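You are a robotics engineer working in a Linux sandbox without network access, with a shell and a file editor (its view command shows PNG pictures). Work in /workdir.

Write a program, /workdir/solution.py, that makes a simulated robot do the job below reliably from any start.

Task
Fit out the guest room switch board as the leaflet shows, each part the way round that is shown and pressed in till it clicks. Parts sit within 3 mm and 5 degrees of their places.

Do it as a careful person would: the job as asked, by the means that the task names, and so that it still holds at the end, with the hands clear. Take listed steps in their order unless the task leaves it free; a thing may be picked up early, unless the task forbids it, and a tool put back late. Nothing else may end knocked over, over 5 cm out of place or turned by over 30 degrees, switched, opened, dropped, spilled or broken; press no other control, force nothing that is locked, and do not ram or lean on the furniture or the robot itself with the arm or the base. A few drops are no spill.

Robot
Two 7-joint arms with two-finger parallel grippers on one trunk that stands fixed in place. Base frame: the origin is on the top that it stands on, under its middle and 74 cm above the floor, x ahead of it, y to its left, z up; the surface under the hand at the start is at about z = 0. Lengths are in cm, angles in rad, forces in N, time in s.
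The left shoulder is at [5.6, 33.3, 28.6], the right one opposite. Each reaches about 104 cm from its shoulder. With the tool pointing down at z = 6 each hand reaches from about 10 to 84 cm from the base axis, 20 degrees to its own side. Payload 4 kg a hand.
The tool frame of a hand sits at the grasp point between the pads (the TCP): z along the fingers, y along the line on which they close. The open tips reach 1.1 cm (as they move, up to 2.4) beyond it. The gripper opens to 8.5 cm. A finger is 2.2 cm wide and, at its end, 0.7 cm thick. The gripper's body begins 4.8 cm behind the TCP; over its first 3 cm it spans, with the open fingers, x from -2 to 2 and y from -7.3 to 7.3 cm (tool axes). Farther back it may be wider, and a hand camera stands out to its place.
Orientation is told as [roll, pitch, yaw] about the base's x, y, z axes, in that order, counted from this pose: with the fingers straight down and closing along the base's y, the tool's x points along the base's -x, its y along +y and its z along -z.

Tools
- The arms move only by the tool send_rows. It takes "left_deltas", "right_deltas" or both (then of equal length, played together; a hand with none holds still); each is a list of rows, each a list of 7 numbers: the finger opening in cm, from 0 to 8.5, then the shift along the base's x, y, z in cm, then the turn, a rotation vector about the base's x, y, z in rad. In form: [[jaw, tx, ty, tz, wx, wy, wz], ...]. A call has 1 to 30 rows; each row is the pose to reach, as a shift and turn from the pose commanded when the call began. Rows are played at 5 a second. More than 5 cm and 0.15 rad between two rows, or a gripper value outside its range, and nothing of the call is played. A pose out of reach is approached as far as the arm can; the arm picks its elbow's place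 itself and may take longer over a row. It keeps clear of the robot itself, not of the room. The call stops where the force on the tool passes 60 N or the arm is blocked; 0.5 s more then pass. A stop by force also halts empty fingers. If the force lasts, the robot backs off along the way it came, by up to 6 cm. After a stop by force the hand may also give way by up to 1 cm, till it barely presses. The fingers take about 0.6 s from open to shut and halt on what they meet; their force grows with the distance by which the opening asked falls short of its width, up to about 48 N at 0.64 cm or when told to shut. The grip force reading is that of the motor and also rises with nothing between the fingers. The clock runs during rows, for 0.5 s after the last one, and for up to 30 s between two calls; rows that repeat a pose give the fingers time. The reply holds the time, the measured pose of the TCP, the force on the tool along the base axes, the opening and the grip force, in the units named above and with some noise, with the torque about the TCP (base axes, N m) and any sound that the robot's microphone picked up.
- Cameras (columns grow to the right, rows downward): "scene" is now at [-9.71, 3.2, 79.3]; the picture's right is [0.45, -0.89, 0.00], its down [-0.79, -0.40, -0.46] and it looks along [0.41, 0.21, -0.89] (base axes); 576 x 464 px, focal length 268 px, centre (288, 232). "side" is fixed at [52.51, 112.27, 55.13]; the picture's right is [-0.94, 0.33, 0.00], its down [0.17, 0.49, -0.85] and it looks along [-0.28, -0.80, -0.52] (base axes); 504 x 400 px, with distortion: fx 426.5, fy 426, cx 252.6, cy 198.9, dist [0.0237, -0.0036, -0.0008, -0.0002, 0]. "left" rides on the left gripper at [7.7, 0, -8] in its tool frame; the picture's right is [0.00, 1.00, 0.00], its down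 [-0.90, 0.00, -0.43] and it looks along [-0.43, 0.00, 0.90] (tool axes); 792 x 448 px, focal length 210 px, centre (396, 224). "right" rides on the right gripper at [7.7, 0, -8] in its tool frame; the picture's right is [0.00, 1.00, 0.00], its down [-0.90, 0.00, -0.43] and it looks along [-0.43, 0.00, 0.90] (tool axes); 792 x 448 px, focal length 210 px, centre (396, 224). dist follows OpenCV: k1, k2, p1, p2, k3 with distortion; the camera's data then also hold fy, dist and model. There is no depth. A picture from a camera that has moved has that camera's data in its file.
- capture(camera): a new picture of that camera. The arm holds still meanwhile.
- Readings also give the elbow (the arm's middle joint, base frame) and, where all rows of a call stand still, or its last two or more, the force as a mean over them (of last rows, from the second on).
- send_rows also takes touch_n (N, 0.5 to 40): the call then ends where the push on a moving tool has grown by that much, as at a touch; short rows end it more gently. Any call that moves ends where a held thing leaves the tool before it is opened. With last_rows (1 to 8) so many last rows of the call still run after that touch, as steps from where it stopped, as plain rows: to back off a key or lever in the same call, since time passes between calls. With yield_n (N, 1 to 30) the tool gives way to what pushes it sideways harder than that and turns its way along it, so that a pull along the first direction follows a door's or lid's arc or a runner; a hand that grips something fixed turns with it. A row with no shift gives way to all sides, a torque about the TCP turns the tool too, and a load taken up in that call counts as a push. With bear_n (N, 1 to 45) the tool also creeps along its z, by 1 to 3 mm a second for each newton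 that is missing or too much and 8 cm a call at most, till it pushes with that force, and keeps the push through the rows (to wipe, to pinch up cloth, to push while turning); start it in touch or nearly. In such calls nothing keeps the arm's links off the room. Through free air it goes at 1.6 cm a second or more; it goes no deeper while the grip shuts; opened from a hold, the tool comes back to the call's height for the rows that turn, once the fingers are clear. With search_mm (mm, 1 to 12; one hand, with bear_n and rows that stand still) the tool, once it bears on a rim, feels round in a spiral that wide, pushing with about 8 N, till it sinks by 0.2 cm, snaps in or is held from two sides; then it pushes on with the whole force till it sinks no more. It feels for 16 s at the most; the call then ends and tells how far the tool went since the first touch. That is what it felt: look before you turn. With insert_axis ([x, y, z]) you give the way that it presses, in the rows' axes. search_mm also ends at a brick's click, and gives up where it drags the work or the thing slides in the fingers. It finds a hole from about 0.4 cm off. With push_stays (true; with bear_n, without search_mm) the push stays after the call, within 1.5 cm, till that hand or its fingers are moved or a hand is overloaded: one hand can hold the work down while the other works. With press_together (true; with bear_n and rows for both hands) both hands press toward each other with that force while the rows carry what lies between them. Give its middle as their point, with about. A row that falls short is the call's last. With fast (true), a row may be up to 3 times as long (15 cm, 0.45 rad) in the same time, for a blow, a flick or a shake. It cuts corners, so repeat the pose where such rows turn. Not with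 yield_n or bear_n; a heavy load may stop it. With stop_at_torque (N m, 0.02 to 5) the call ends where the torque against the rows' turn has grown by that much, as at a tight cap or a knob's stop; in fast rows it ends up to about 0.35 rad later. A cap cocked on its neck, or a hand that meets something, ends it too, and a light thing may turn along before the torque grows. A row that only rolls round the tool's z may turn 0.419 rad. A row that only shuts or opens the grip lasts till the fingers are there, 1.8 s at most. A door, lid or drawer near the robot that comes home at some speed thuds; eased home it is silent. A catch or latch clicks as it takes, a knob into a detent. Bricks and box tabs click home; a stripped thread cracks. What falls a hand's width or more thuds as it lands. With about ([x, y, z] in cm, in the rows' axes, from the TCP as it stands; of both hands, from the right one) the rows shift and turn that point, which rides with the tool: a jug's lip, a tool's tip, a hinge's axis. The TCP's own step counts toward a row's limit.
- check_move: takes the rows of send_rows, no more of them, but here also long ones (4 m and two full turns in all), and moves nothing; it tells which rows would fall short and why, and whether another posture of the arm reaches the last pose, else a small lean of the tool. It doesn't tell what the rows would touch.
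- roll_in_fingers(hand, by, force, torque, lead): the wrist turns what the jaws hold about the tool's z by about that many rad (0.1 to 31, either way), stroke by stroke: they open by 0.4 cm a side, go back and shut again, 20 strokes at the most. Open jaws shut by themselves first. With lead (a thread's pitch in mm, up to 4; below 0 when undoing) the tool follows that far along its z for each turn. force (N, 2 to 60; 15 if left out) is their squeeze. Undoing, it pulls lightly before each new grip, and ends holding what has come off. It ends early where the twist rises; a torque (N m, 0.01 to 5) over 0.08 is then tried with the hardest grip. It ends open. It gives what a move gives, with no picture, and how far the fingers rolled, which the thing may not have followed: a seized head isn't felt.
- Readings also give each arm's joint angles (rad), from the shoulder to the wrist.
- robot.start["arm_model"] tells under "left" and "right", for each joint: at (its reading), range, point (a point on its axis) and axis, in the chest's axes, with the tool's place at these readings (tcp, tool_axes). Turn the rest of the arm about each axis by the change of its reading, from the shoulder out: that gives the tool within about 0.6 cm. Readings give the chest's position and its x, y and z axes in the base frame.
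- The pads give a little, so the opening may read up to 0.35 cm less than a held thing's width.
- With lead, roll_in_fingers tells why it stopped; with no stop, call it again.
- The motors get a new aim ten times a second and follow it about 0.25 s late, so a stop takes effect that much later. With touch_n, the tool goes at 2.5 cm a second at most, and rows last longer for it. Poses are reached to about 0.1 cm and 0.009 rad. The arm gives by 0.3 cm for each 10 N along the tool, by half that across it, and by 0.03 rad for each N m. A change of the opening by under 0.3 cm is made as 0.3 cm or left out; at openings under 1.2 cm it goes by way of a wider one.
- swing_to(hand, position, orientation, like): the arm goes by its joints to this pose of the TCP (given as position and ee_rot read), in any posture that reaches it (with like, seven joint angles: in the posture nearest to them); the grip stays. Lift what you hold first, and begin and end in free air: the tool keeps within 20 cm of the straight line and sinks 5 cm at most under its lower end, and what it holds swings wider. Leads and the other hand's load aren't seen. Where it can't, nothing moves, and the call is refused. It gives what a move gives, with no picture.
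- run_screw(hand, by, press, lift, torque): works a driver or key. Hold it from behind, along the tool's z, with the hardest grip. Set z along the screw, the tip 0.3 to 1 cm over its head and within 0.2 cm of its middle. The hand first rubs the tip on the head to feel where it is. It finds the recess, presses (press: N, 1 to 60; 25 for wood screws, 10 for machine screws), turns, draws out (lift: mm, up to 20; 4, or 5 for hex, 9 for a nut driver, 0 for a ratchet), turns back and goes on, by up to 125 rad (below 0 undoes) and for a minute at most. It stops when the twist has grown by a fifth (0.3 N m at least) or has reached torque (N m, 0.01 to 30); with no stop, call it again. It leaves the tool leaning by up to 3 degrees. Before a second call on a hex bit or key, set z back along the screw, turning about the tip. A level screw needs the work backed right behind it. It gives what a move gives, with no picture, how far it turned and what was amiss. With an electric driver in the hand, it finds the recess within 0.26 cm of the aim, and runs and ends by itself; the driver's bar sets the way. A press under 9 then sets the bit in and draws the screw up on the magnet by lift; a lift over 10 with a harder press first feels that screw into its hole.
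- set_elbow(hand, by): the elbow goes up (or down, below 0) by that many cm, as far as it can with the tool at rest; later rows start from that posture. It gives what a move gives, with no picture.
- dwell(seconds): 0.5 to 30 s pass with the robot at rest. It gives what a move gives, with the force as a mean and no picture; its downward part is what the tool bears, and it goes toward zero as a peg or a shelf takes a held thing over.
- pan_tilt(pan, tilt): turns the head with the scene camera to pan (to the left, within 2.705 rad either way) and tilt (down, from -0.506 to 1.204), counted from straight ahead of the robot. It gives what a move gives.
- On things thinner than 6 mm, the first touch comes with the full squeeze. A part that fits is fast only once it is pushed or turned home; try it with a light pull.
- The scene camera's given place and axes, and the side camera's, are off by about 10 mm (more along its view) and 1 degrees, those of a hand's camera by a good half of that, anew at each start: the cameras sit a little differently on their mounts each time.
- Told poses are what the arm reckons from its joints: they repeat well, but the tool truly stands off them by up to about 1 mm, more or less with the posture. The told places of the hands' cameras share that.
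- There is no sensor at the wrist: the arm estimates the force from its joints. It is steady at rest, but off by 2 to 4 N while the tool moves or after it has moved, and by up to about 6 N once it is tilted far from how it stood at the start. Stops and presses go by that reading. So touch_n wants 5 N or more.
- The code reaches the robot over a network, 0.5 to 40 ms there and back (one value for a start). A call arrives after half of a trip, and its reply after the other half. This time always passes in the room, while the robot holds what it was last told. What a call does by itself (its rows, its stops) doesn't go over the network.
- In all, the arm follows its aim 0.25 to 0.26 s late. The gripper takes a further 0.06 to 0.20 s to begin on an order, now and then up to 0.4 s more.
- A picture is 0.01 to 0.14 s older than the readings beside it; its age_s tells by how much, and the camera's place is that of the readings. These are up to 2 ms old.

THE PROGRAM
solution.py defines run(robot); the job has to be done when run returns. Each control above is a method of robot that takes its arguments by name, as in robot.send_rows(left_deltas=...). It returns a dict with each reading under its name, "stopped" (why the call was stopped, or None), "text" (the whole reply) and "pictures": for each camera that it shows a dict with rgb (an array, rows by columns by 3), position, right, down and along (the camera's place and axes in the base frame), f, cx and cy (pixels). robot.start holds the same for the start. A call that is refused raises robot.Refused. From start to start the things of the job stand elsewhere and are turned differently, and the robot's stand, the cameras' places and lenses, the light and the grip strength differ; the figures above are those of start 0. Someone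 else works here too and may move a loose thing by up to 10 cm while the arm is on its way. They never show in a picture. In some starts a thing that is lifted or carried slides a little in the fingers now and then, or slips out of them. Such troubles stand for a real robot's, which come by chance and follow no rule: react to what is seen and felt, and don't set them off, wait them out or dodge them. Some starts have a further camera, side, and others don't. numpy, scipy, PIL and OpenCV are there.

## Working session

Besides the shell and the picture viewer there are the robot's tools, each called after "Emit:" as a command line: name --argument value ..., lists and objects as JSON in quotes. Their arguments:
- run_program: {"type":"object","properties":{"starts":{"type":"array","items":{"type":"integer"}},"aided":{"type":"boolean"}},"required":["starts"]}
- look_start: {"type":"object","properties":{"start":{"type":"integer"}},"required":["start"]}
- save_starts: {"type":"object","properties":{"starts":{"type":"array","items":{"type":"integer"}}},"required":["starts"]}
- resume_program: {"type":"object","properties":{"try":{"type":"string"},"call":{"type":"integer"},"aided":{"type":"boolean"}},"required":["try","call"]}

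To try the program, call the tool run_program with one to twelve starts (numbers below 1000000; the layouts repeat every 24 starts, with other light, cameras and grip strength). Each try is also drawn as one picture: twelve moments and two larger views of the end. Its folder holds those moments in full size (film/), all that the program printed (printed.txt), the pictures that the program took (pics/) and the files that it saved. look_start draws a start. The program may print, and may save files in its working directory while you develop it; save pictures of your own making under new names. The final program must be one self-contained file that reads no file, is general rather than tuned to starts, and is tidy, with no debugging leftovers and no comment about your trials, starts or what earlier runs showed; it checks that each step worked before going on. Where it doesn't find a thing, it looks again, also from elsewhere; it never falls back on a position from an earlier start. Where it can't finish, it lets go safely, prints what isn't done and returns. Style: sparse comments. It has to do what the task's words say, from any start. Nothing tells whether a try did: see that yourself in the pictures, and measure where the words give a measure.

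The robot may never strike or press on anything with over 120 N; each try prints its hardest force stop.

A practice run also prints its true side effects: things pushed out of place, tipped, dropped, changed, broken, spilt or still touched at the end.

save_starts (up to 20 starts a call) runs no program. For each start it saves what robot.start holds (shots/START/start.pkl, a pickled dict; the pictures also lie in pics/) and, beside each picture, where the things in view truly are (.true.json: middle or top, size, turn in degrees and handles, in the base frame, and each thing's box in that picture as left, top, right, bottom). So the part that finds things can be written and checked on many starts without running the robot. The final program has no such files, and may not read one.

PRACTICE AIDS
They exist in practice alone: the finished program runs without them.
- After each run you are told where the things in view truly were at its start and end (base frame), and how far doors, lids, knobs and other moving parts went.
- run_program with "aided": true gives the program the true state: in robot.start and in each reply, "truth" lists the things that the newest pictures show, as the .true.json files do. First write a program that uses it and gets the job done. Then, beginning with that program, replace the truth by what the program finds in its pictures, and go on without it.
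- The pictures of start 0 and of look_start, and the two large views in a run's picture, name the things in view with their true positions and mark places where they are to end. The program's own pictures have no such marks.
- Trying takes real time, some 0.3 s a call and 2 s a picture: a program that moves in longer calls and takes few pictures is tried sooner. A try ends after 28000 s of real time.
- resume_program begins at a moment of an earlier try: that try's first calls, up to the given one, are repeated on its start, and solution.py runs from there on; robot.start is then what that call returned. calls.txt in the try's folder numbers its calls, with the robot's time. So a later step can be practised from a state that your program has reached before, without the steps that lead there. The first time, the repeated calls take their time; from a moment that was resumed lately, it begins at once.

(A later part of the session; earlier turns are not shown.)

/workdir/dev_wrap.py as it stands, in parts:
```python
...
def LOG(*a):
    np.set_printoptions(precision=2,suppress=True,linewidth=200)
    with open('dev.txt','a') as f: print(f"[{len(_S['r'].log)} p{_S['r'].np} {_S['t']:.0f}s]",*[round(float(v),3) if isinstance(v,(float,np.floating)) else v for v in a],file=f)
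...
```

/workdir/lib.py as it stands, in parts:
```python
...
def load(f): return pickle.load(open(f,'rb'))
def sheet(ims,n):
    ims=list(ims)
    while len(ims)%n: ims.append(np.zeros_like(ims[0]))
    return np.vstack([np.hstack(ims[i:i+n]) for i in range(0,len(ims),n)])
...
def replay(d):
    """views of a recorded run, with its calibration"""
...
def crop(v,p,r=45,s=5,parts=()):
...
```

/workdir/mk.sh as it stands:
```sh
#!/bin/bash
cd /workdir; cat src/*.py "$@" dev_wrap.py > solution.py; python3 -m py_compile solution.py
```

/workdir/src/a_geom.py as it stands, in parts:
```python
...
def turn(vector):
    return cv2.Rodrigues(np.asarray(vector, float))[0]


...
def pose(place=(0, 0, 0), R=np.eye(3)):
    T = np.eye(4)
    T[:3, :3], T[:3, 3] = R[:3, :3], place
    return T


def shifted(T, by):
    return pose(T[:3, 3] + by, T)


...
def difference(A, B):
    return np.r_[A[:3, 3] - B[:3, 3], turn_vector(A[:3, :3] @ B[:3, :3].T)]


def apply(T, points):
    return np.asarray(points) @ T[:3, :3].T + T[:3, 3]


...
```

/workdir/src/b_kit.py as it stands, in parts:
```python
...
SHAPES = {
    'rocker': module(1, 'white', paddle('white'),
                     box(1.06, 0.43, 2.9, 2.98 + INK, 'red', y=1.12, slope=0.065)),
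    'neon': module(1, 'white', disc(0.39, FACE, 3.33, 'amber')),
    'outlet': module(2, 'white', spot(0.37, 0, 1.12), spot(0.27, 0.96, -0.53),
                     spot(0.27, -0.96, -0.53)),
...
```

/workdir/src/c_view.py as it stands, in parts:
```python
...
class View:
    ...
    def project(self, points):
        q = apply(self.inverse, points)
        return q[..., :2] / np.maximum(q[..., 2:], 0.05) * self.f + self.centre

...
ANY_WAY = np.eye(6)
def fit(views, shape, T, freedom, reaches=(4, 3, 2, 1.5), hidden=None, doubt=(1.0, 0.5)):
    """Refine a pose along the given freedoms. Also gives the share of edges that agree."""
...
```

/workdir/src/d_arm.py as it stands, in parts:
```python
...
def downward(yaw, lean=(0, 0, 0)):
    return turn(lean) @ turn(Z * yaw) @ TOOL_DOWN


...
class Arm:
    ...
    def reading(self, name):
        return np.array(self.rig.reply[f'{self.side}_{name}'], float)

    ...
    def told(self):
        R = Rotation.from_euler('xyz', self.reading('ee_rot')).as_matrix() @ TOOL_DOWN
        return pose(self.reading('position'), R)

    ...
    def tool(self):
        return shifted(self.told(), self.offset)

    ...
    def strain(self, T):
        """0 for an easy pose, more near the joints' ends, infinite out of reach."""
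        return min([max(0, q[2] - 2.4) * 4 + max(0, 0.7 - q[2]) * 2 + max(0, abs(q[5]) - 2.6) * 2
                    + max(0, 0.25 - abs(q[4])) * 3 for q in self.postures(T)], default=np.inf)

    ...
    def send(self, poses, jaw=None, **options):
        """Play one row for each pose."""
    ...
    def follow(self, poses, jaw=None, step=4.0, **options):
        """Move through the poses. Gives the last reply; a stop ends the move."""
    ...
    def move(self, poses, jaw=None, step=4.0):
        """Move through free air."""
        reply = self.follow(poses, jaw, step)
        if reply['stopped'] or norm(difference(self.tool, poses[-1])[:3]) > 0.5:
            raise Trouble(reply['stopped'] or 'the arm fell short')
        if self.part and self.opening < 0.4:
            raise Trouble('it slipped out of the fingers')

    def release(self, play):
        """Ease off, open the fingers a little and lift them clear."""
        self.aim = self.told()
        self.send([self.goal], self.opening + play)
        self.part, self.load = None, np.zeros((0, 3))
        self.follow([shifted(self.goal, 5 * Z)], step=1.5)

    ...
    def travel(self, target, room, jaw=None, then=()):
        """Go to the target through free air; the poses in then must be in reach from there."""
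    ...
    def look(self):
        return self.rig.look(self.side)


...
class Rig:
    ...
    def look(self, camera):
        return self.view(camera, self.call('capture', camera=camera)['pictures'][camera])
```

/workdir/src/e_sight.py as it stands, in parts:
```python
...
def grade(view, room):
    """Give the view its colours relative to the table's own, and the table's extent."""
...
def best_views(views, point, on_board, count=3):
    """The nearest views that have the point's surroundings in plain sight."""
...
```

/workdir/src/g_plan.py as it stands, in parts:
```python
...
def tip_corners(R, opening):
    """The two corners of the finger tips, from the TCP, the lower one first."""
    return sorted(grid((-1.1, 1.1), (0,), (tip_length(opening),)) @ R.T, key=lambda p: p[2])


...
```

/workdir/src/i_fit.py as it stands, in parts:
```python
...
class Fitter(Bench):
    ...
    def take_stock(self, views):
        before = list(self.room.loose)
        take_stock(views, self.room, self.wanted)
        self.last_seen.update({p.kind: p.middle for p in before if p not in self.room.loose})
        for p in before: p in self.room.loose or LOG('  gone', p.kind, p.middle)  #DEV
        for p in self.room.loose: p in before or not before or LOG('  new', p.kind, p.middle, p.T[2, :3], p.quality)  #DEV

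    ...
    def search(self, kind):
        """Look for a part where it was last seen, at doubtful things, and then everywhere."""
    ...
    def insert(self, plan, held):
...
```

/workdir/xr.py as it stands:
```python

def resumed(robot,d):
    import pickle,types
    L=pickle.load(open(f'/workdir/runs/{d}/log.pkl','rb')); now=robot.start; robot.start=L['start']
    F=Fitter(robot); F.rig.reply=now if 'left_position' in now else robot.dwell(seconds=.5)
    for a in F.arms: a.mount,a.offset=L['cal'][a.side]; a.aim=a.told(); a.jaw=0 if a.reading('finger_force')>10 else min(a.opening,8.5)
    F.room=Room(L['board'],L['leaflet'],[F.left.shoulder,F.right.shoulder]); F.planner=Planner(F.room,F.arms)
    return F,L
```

Emit:
resume_program --try "011_start15" --call 576

```text
start 15: the program ran to its end; ended at 782 s after 41 calls; force stops 2, the hardest at 70 N; side effects: none; picture: runs/014_start15/film.png
truly, at the start (base frame, cm): neon indicator middle [41.9, 75.8, 1.2], turned 164.0 degrees; rocker switch middle [36.2, 54.0, 1.4], turned -168.0 degrees; rocker switch middle [-1.2, 59.2, 1.4], turned 85.0 degrees; rocker switch middle [34.2, 61.2, 1.4], turned -96.0 degrees; rocker switch middle [44.3, 64.1, 1.4], turned 180.0 degrees; rocker switch middle [48.7, 79.9, 1.4], turned 11.0 degrees; rocker switch middle [20.1, 87.7, 1.4], turned -93.0 degrees; rocker switch middle [41.9, 56.7, 1.4], turned 146.0 degrees; rocker switch middle [8.1, 62.4, 1.4], turned 13.0 degrees; grey fuse holder middle [19.1, 72.4, 1.4], turned 169.0 degrees; fan regulator middle [24.5, 60.5, 1.8], turned 88.0 degrees; blue chime switch middle [23.7, 78.0, 1.4], turned 92.0 degrees; three-pin outlet middle [34.9, 69.2, 1.4], turned 68.0 degrees; black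 aerial outlet middle [5.4, 43.2, 1.4], turned 56.0 degrees; three-pin outlet middle [38.0, 34.9, 1.4], turned 8.0 degrees; brown fan knob middle [12.2, 43.8, 0.7], turned -68.0 degrees
truly, at the end (base frame, cm): neon indicator middle [28.7, 46.8, 3.7], turned 90.0 degrees; rocker switch middle [28.6, 34.5, 3.4], turned -90.0 degrees; rocker switch middle [28.6, 41.9, 3.4], turned -90.0 degrees; rocker switch middle [28.6, 29.6, 3.4], turned -90.0 degrees; rocker switch middle [28.6, 27.2, 3.4], turned -90.0 degrees; rocker switch middle [28.6, 44.3, 3.4], turned -90.0 degrees; rocker switch middle [28.6, 39.4, 3.4], turned -90.0 degrees; rocker switch middle [28.6, 32.1, 3.4], turned -90.0 degrees; rocker switch middle [28.6, 37.0, 3.4], turned -90.0 degrees; grey fuse holder middle [21.4, 46.8, 3.4], turned 90.0 degrees; fan regulator middle [21.4, 43.1, 3.8], turned -90.0 degrees; blue chime switch middle [21.4, 39.4, 3.4], turned -90.0 degrees; three-pin outlet middle [21.4, 28.4, 3.4], turned -90.0 degrees; black aerial outlet middle [21.4, 32.1, 3.4], turned -90.0 degrees; three-pin outlet middle [21.4, 35.8, 3.4], turned -90.0 degrees; brown fan knob middle [21.6, 42.5, 6.1], turned -76.0 degrees
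CRASH ^^^^^^
  File "solution.py", line 1288, in go
    self.travel(arm, target, jaw, then)
    ~~~~~~~~~~~^^^^^^^^^^^^^^^^^^^^^^^^
  File "solution.py", line 1299, in travel
    arm.travel(target, self.room, jaw, then)
    ~~~~~~~~~~^^^^^^^^^^^^^^^^^^^^^^^^^^^^^^
  File "solution.py", line 589, in travel
    raise OutOfReach('the place is out of reach')
<run_path>.OutOfReach: the place is out of reach
```

```bash
cd /workdir && cut -c1-250 runs/014_start15/dev.txt | head -30
```

```text
[7 p0 749s] (0, 6.7) left
[13 p0 754s]    < send_rows stopped in row 1 (left hand): the force on the tool passed its limit at 70 N (the readings are from after the stop); the commanded pose is now the measured one
[13 p0 754s]   push False [(0.12, 2), (0.05, 10), (0.01, 24), (-0.0, 44), (0.1, 8)] side [ 0.04 -0.03] [-1.6  1. ]
[16 p2 755s] [-0.04  0.22  0.36 -0.11 -0.84  0.23] 0.384
[16 p2 755s] [-0.04 -0.02  0.15 -0.04  0.05  0.04] 0.707
[18 p2 760s] (-12.1, 0) left
[24 p2 765s]    < send_rows stopped in row 1 (left hand): the force on the tool passed its limit at 68 N (the readings are from after the stop); the commanded pose is now the measured one
[24 p2 765s]   push False [(0.16, 0), (0.01, 10), (-0.01, 25), (-0.02, 45), (0.02, 7)] side [0.08 0.04] [0.3 1.5]
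[27 p4 766s] [ 0.04 -0.02  0.33  0.14 -0.06 -0.01] 0.551
[27 p4 766s] [-0.02 -0.03  0.12 -0.02  0.02  0.09] 0.61
[32 p4 776s] (0, -6.7) right
[38 p4 781s]   push False [(0.14, 0), (0.09, 3), (-0.0, 10), (-0.01, 22), (-0.02, 36)] side [0.02 0.16] [ -0.7 -11.7]
[41 p6 782s] [-0.04  0.06  0.18 -0.05 -0.22  0.03] 0.831
[41 p6 782s] [-0.02  0.12  0.22  0.18  0.01  0.11] 0.642
[41 p6 782s]   no route
[41 p6 782s]   no route
[41 p6 782s]   no route
[41 p6 782s]   no route
[41 p6 782s]   no route
[41 p6 782s] Traceback (most recent call last):
  File "solution.py", line 1643, in run
    try: _run(r)
         ~~~~^^^
  File "solution.py", line 1611, in run
    F.go(a,shifted(T,3*Z),0,[T]); LOG(p,a.side); F.push(a,T,.3); v=a.look(); a.aim=a.told(); a.follow([shifted(a.goal,8*Z)],8); v2=a.look()
    ~~~~^^^^^^^^^^^^^^^^^^^^^^^^
  File "solution.py", line 1288, in go
    self.travel(arm, target, jaw, then)
    ~~~~~~~~~~~^^^^^^^^^^^^^^^^^^^^^^^^
  File "solution.py", line 1299, in travel
```

```bash
cd /workdir && cat > x3.py <<'E'

def run(robot):
    F,L=resumed(robot,'011_start15'); a=F.right; F.parked.add(F.left)
    a.release(.8); H={}
    for a,p in ((F.right,(12.1,0)),(F.left,(-12.1,0))):
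        O=[]
        for yaw in np.arange(4)*np.pi/2:
            for pitch in (0,.2,-.2,.4,-.4):
              R=downward(yaw)@turn(Y*pitch)
              T=pose(apply(F.room.board,[*p,.86])-tip_corners(R,0)[0]*(pitch!=0)+2.42*Z*(pitch==0),R)
              O.append((a.strain(T)+a.strain(shifted(T,5*Z))+abs(pitch)+.01*norm(difference(T,a.goal)[3:]),len(O),a,T))
        _,_,a,T=min(O); H[a]=T
        F.travel(a,shifted(T,3*Z),0,[T]); a.move([shifted(T,.5*Z)])
    f0={a:a.reading('ft_force')[2] for a in H}; h={a:.5 for a in H}
    for i in range(14):
        for a in H:
            if a.reading('ft_force')[2]-f0[a]<35: h[a]-=.1; a.send([shifted(H[a],h[a]*Z)])
        LOG(np.array([[a.tool[2,3]-H[a][2,3],a.reading('ft_force')[2]-f0[a]] for a in H]).ravel())
        if F.rig.clicks: break
    for a in H: a.aim=a.told(); a.follow([shifted(a.goal,8*Z)],8)
    V=[a.look() for a in H]
    T,ag=fit(V,SHAPES['frame'],F.room.board,ANY_WAY); LOG(difference(T,F.room.board)*[1,1,1,7.5,13,13],ag)
E
./mk.sh xr.py x3.py
```

```text
(no output)
```

Emit:
resume_program --try "011_start15" --call 576

```text
start 15: the program ran to its end; ended at 755 s after 28 calls; force stops 0; side effects: none; picture: runs/015_start15/film.png
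truly, at the start (base frame, cm): neon indicator middle [41.9, 75.8, 1.2], turned 164.0 degrees; rocker switch middle [36.2, 54.0, 1.4], turned -168.0 degrees; rocker switch middle [-1.2, 59.2, 1.4], turned 85.0 degrees; rocker switch middle [34.2, 61.2, 1.4], turned -96.0 degrees; rocker switch middle [44.3, 64.1, 1.4], turned 180.0 degrees; rocker switch middle [48.7, 79.9, 1.4], turned 11.0 degrees; rocker switch middle [20.1, 87.7, 1.4], turned -93.0 degrees; rocker switch middle [41.9, 56.7, 1.4], turned 146.0 degrees; rocker switch middle [8.1, 62.4, 1.4], turned 13.0 degrees; grey fuse holder middle [19.1, 72.4, 1.4], turned 169.0 degrees; fan regulator middle [24.5, 60.5, 1.8], turned 88.0 degrees; blue chime switch middle [23.7, 78.0, 1.4], turned 92.0 degrees; three-pin outlet middle [34.9, 69.2, 1.4], turned 68.0 degrees; black aerial outlet middle [5.4, 43.2, 1.4], turned 56.0 degrees; three-pin outlet middle [38.0, 34.9, 1.4], turned 8.0 degrees; brown fan knob middle [12.2, 43.8, 0.7], turned -68.0 degrees
truly, at the end (base frame, cm): neon indicator middle [28.7, 46.8, 3.7], turned 90.0 degrees; rocker switch middle [28.6, 34.5, 3.4], turned -90.0 degrees; rocker switch middle [28.6, 41.9, 3.4], turned -90.0 degrees; rocker switch middle [28.6, 29.6, 3.4], turned -90.0 degrees; rocker switch middle [28.6, 27.2, 3.4], turned -90.0 degrees; rocker switch middle [28.6, 44.3, 3.4], turned -90.0 degrees; rocker switch middle [28.6, 39.4, 3.4], turned -90.0 degrees; rocker switch middle [28.6, 32.1, 3.4], turned -90.0 degrees; rocker switch middle [28.6, 37.0, 3.4], turned -90.0 degrees; grey fuse holder middle [21.4, 46.8, 3.5], turned 90.0 degrees; fan regulator middle [21.4, 43.1, 3.8], turned -90.0 degrees; blue chime switch middle [21.4, 39.4, 3.4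], turned -90.0 degrees; three-pin outlet middle [21.4, 28.4, 3.4], turned -90.0 degrees; black aerial outlet middle [21.4, 32.1, 3.4], turned -90.0 degrees; three-pin outlet middle [21.4, 35.8, 3.4], turned -90.0 degrees; brown fan knob middle [21.6, 42.5, 6.1], turned -76.0 degrees
```

```bash
cd /workdir && cut -c1-250 runs/015_start15/dev.txt | head -30
```

```text
[10 p0 742s] [0.38 0.1  0.47 0.  ]
[12 p0 743s] [0.28 0.2  0.28 0.6 ]
[14 p0 745s] [0.19 0.1  0.19 0.4 ]
[16 p0 746s] [0.11 0.8  0.14 3.  ]
[18 p0 748s] [0.1  2.8  0.13 6.8 ]
[20 p0 749s] [ 0.1   4.4   0.11 10.  ]
[22 p0 750s] [ 0.11  6.    0.07 11.8 ]
[23 p0 751s]    < send_rows heard: snap
[24 p0 752s] [-0.01 11.7   0.01 21.9 ]
[28 p2 755s] [ 0.   -0.01  0.01 -0.02  0.03  0.03] 0.676
[28 p2 755s] real 24.35 cpu 0.466
```

```bash
cd /workdir
cat > /tmp/a.py <<'E'
import sys,re; sys.path.insert(0,'/workdir')
from lib import *
for f in sorted(glob.glob('runs/01[01]*/dev.txt')):
    out=[];prev=None
    for l in open(f):
        m=re.search(r'PLAN (.*?) (left|right)',l)
        if m: k=m[1]; prev=None
        m=re.search(r'p(\d+) .*inhand \[(.*?)\] ag (\S+) px (\S+)',l)
        if m:
            x=np.array(m[2].split(),float)
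            if prev is not None:
                d=x-prev; out.append((abs(d[0]*.81+d[2]*.59),k,m[1],d.round(2).tolist()))
            prev=x
    out.sort(reverse=True); print(f[5:-8],len(out),[round(float(o[0]),2) for o in out[:5]],out[:1])
E
python3 /tmp/a.py; sed -n 104,113p runs/011_start29/dev.txt | cut -c1-200; grep -h "left the tool" runs/01[01]*/dev.txt | grep "<" | cut -c1-100;  grep -c "left the tool" runs/01[01]*/dev.txt
```

```text
010_start0 19 [0.07, 0.06, 0.04, 0.04, 0.04] [(np.float64(0.06949999999999998), 'rocker', '44', [0.14, -0.01, -0.31, -0.02, 0.0, -0.02])]
010_start1 17 [0.03, 0.03, 0.02, 0.02, 0.02] [(np.float64(0.0317), 'outlet', '72', [0.01, -0.01, 0.04, 0.01, 0.04, 0.01])]
010_start15 17 [0.12, 0.05, 0.04, 0.04, 0.03] [(np.float64(0.12349999999999997), 'neon', '70', [0.27, 0.05, -0.58, 0.07, -0.1, 0.06])]
010_start8 8 [0.03, 0.03, 0.02, 0.01, 0.01] [(np.float64(0.0318), 'rocker', '49', [-0.07, 0.0, 0.15, -0.01, 0.03, -0.01])]
011_start10 24 [0.15, 0.05, 0.04, 0.04, 0.03] [(np.float64(0.1485), 'rocker', '54', [-0.21, 0.06, 0.54, -0.03, 0.05, -0.05])]
011_start15 24 [0.18, 0.1, 0.09, 0.08, 0.07] [(np.float64(0.17739999999999995), 'neon', '70', [0.32, -0.02, -0.74, 0.11, -0.17, 0.09])]
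011_start2 12 [0.21, 0.17, 0.03, 0.03, 0.02] [(np.float64(0.2123), 'fuse holder', '80', [0.08, 0.0, 0.25, -0.01, 0.03, 0.0])]
011_start22 10 [0.34, 0.06, 0.05, 0.01, 0.01] [(np.float64(0.3357000000000001), 'rocker', '80', [-1.07, -0.57, 0.9, -0.09, -0.23, -0.1])]
011_start29 26 [0.06, 0.05, 0.03, 0.03, 0.02] [(np.float64(0.06449999999999992), 'neon', '72', [0.27, 0.0, -0.48, 0.02, -0.19, 0.02])]
011_start3 32 [0.16, 0.08, 0.07, 0.05, 0.05] [(np.float64(0.15550000000000003), 'neon', '67', [0.09, -0.13, 0.14, 0.08, 0.17, 0.07])]
[339 p75 465s]   push True [(1.66, -1), (1.26, 3), (0.8, 2), (0.57, 7), (0.28, 12), (0.03, 14)] side [0.02 0.02] [-2.3  2.8]
[343 p77 467s]   seated True -0.131 0.735
[343 p77 467s] PLAN outlet right direct cost 0.396 at [40.9   8.32  1.46] tilt [0. 0.] jaw 5.86
[349 p78 478s]   hover [0.01 0.   0.   0.   0.   0.  ] q 0.929
[351 p78 482s]   opening 0.0 4.46
[351 p78 482s] TROUBLE outlet the fingers did not close on it
[353 p78 485s] PLAN outlet right direct cost 0.396 at [40.91  8.33  1.46] tilt [0. 0.] jaw 5.86
[356 p79 486s]   gone outlet [40.91  8.33  1.46]
[356 p79 486s]   new outlet [41.01 15.98  1.46] [0. 0. 1.] 0.905
[356 p79 486s] PLAN outlet right direct cost 0.392 at [41.01 15.98  1.46] tilt [0. 0.] jaw 5.86
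[321 p77 390s]    < send_rows stopped in row 4 (left hand): the held thing left the tool; the comman
[176 p43 224s]    < send_rows heard: thud | stopped in row 13 (right hand): the held thing left the 
[189 p45 239s]    < send_rows stopped in row 4 (left hand): the held thing left the tool; the comman
runs/010_start0/dev.txt:0
runs/010_start1/dev.txt:0
runs/010_start15/dev.txt:0
runs/010_start8/dev.txt:0
runs/011_start10/dev.txt:2
runs/011_start15/dev.txt:0
runs/011_start2/dev.txt:0
runs/011_start22/dev.txt:4
runs/011_start29/dev.txt:0
runs/011_start3/dev.txt:0
```

```bash
cd /workdir && cat > /tmp/a.py <<'E'
import sys; sys.path.insert(0,'/workdir')
from lib import *
ims=[[],[]]
for d,n in (('011_start2',80),('011_start10',54),('011_start15',70),('011_start3',67),('011_start22',80)):
    b,view,_,L=replay('runs/'+d)
    for k in (0,1):
        v=view(n-2+k); ims[k].append(crop(v,apply(v.tool,[0,0,2.6]),52,3))
cv2.imwrite('v/a.png',sheet(ims[0]+ims[1],5))
E
python3 /tmp/a.py; grep -n "inhand\|PLAN" runs/011_start2/dev.txt | cut -c1-110 | sed -n 1,40p | awk 'NR>21'
```

```text
64:[239 p56 309s] PLAN rocker left direct cost 1.977 at [14.81 41.33  1.61] tilt [35. 35.] jaw 5.86
67:[248 p58 327s]   inhand [ 0.12 -0.01 -0.14 -0.08  0.03 -0.06] ag 0.689 px 1.954
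68:[252 p59 332s]   inhand [ 0.14 -0.02 -0.17 -0.06  0.02 -0.05] ag 0.649 px 1.78
72:[264 p61 342s] PLAN neon left direct cost 0.836 at [44.93 27.96  1.74] tilt [0. 0.] jaw 5.86
75:[267 p62 344s] PLAN neon left direct cost 0.366 at [45.4  25.47  1.74] tilt [0. 0.] jaw 5.86
79:[273 p64 355s]   inhand [ 0.13 -0.11 -0.18 -0.06 -0.02 -0.04] ag 0.5 px 2.774
80:[277 p65 358s]   inhand [ 0.02 -0.05  0.01 -0.02  0.   -0.03] ag 0.561 px 1.252
83:[284 p67 364s] PLAN outlet right direct cost 0.396 at [46.39 14.53  1.46] tilt [0. 0.] jaw 5.86
87:[294 p69 383s]   inhand [-0.   -0.05  0.01  0.02 -0.01  0.02] ag 0.654 px 0.762
88:[298 p70 387s]   inhand [ 0.04 -0.05 -0.08 -0.01  0.02 -0.01] ag 0.787 px 1.07
92:[310 p72 397s] PLAN outlet left direct cost 0.461 at [31.12 55.42  1.46] tilt [0. 0.] jaw 5.86
95:[319 p74 413s]   inhand [-0.07 -0.06  0.1   0.01 -0.02  0.01] ag 0.693 px 1.087
96:[323 p75 418s]   inhand [ 0.09 -0.06 -0.13 -0.01  0.03 -0.  ] ag 0.75 px 1.769
100:[335 p77 427s] PLAN fuse holder right direct cost 0.98 at [16.5  33.48  1.46] tilt [21. 21.] jaw 5.86
103:[343 p79 443s]   inhand [ 0.11 -0.01 -0.15 -0.01 -0.01 -0.01] ag 0.88 px 0.529
104:[347 p80 447s]   inhand [ 0.19 -0.01  0.1  -0.02  0.02 -0.01] ag 0.908 px 3.484
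```

View /workdir/v/a.png

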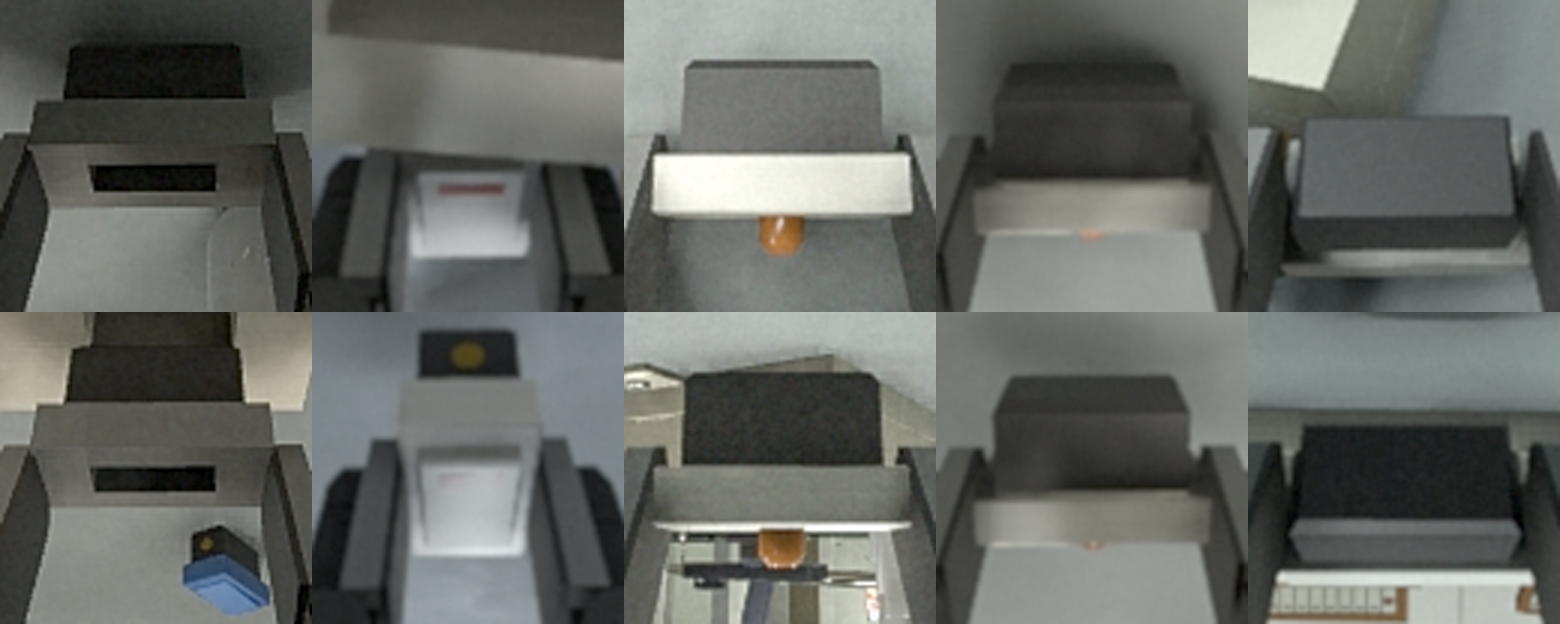

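```bash
cd /workdir && python3 - <<'E'
import pickle,numpy as np
for d,a,b in (('014_start15',32,41),('011_start10',594,604),('011_start22',83,93)):
  L=pickle.load(open(f'/workdir/runs/{d}/log.pkl','rb')); print(d)
  for n,k,r in L['log'][a:b]:
    if n=='send_rows':
        s='left' if 'left_deltas' in k else 'right'; print('  ',round(k[s+'_deltas'][-1][0],1),np.round(k[s+'_deltas'][-1][1:4],2),r[s+'_position'],r[s+'_ft_force'])
E
```

```text
014_start15
   0.0 [ 0.01  0.01 -2.37] [18.39, 37.53, 7.74] [2.0, 0.1, -0.4]
   0.0 [-0.01  0.   -0.43] [18.37, 37.55, 7.34] [1.6, -1.4, -1.1]
   0.0 [-0.01 -0.   -0.45] [18.39, 37.66, 7.29] [2.8, -2.5, 3.1]
   0.0 [-0.04 -0.12 -0.84] [18.36, 37.67, 7.2] [1.4, -2.9, 9.8]
   0.0 [-0.01 -0.13 -0.95] [18.38, 37.68, 7.19] [1.0, -6.6, 22.1]
   0.0 [-0.03 -0.14 -1.14] [18.37, 37.7, 7.18] [-0.7, -11.7, 35.7]
   8.0 [0. 0. 8.] [18.3, 37.16, 12.03] [1.0, 0.7, 1.0]
011_start10
   0.0 [ 0.    0.01 -1.31] [26.52, 38.46, 8.95] [-0.3, -0.1, 1.3]
   0.0 [ 0.01  0.   -0.43] [26.52, 38.45, 8.51] [-0.7, 0.2, 1.0]
   0.0 [ 0.01  0.   -0.44] [26.56, 38.41, 8.16] [-0.7, -0.3, 1.2]
   0.0 [ 0.    0.01 -0.46] [26.58, 38.44, 7.85] [-1.0, -0.5, 8.5]
   0.0 [-0.    0.01 -0.25] [26.58, 38.44, 7.85] [-1.3, -0.5, 13.7]
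   0.0 [-0.02  0.03 -0.59] [26.56, 38.45, 7.83] [-1.2, -3.0, 30.6]
   0.0 [ 0.    0.02 -0.77] [26.59, 38.43, 7.37] [-1.6, -3.7, 41.6]
   3.4 [0. 0. 0.] [26.59, 38.42, 7.36] [-1.5, 1.4, 0.6]
   3.4 [0. 0. 5.] [26.54, 38.54, 11.12] [1.8, -0.1, -0.5]
011_start22
   0.0 [-0.01  0.   -1.3 ] [28.58, 7.24, 8.29] [-1.4, 0.2, 2.1]
   0.0 [ 0.   -0.01 -0.44] [28.62, 7.22, 7.84] [-1.9, 0.6, 0.5]
   0.0 [-0.01 -0.   -0.44] [28.62, 7.22, 7.5] [-0.5, 2.7, 3.1]
   0.0 [-0.01 -0.   -0.47] [28.62, 7.21, 7.11] [0.0, 3.1, 3.4]
   0.0 [-0.01 -0.   -0.49] [28.64, 7.22, 6.8] [-1.1, 3.9, 7.5]
   0.0 [-0.04 -0.01 -0.74] [28.64, 7.21, 6.32] [-2.2, 4.8, 16.3]
   5.3 [0. 0. 0.] [28.65, 7.2, 6.34] [-1.9, 1.9, 0.1]
   5.3 [0. 0. 5.] [28.53, 7.17, 10.79] [-1.4, -0.9, -1.8]
```

```bash
cd /workdir
cat > /tmp/a.py <<'E'
import sys; sys.path.insert(0,'/workdir')
from lib import *
b,view,n,L=replay('runs/011_start2')
V=[view(i) for i in range(10,21)]
import lib
_id=identify
def idf(views,point,floor,kinds,others,again=True):
    p=_id(views,point,floor,kinds,others,again)
    if norm(point[:2]-[45,26.7])<5: print(point,floor,p and (p.kind,p.middle,round(p.gain,1),round(p.quality,2)),[views.index(v) for v in best_views(views,point,False)])
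    return p
lib.identify=idf
take_stock(V,b.room,list(SHAPES))
c=np.array([45.15,26.7,1.5])
for ks in (['regulator'],['neon'],['outlet']): idf(V,c,0,ks,[])
W=[grade(view(i),b.room) for i in (61,62)]
for w in W:
  for ks in (['regulator'],['neon']): idf([w],c,0,ks,[])
vs=best_views(V,c,False)+W
P=[(p.kind,p.T) for p in b.room.loose if norm(p.middle-c)<4]
def m(v):
    u=np.round(v.project(c)).astype(int); a=np.pad(np.dstack([v.fixed*255,v.table*80,(v.usual<-2.7)*255]).astype(np.uint8),((50,50),(50,50),(0,0)))[u[1]:u[1]+100,u[0]:u[0]+100]; return cv2.resize(a,None,fx=3,fy=3)
cv2.imwrite('v/a.png',sheet([crop(v,c,50,3,P) for v in vs]+[m(v) for v in vs],len(vs)))
print(b.room.leaflet[:3,3])
E
python3 /tmp/a.py
```

```text
[45.104 26.665  1.3  ] 0.0 ('neon', array([44.835, 28.016,  1.735]), np.float64(12.2), np.float64(0.31)) [2, 1, 4]
[45.831 25.579  1.3  ] 0.0 None [1, 2, 4]
[45.896 24.203  1.3  ] 0.0 None [1, 2, 4]
[45.15 26.7   1.5 ] 0 ('regulator', array([45.103, 26.799,  1.88 ]), np.float64(11.7), np.float64(0.3)) [2, 1, 4]
[45.15 26.7   1.5 ] 0 ('neon', array([44.834, 28.016,  1.735]), np.float64(12.2), np.float64(0.31)) [2, 1, 4]
[45.15 26.7   1.5 ] 0 ('outlet', array([45.1  , 26.812,  1.462]), np.float64(7.7), np.float64(0.25)) [2, 1, 4]
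[45.15 26.7   1.5 ] 0 ('regulator', array([45.119, 26.668,  1.88 ]), np.float64(46.9), np.float64(0.78)) [0]
[45.15 26.7   1.5 ] 0 ('neon', array([45.263, 26.702,  1.735]), np.float64(8.8), np.float64(0.22)) [0]
[45.15 26.7   1.5 ] 0 ('regulator', array([45.134, 26.677,  1.88 ]), np.float64(37.0), np.float64(0.75)) [0]
[45.15 26.7   1.5 ] 0 ('neon', array([45.406, 25.482,  1.735]), np.float64(19.1), np.float64(0.63)) [0]
[52.214 25.333  0.6  ]
```

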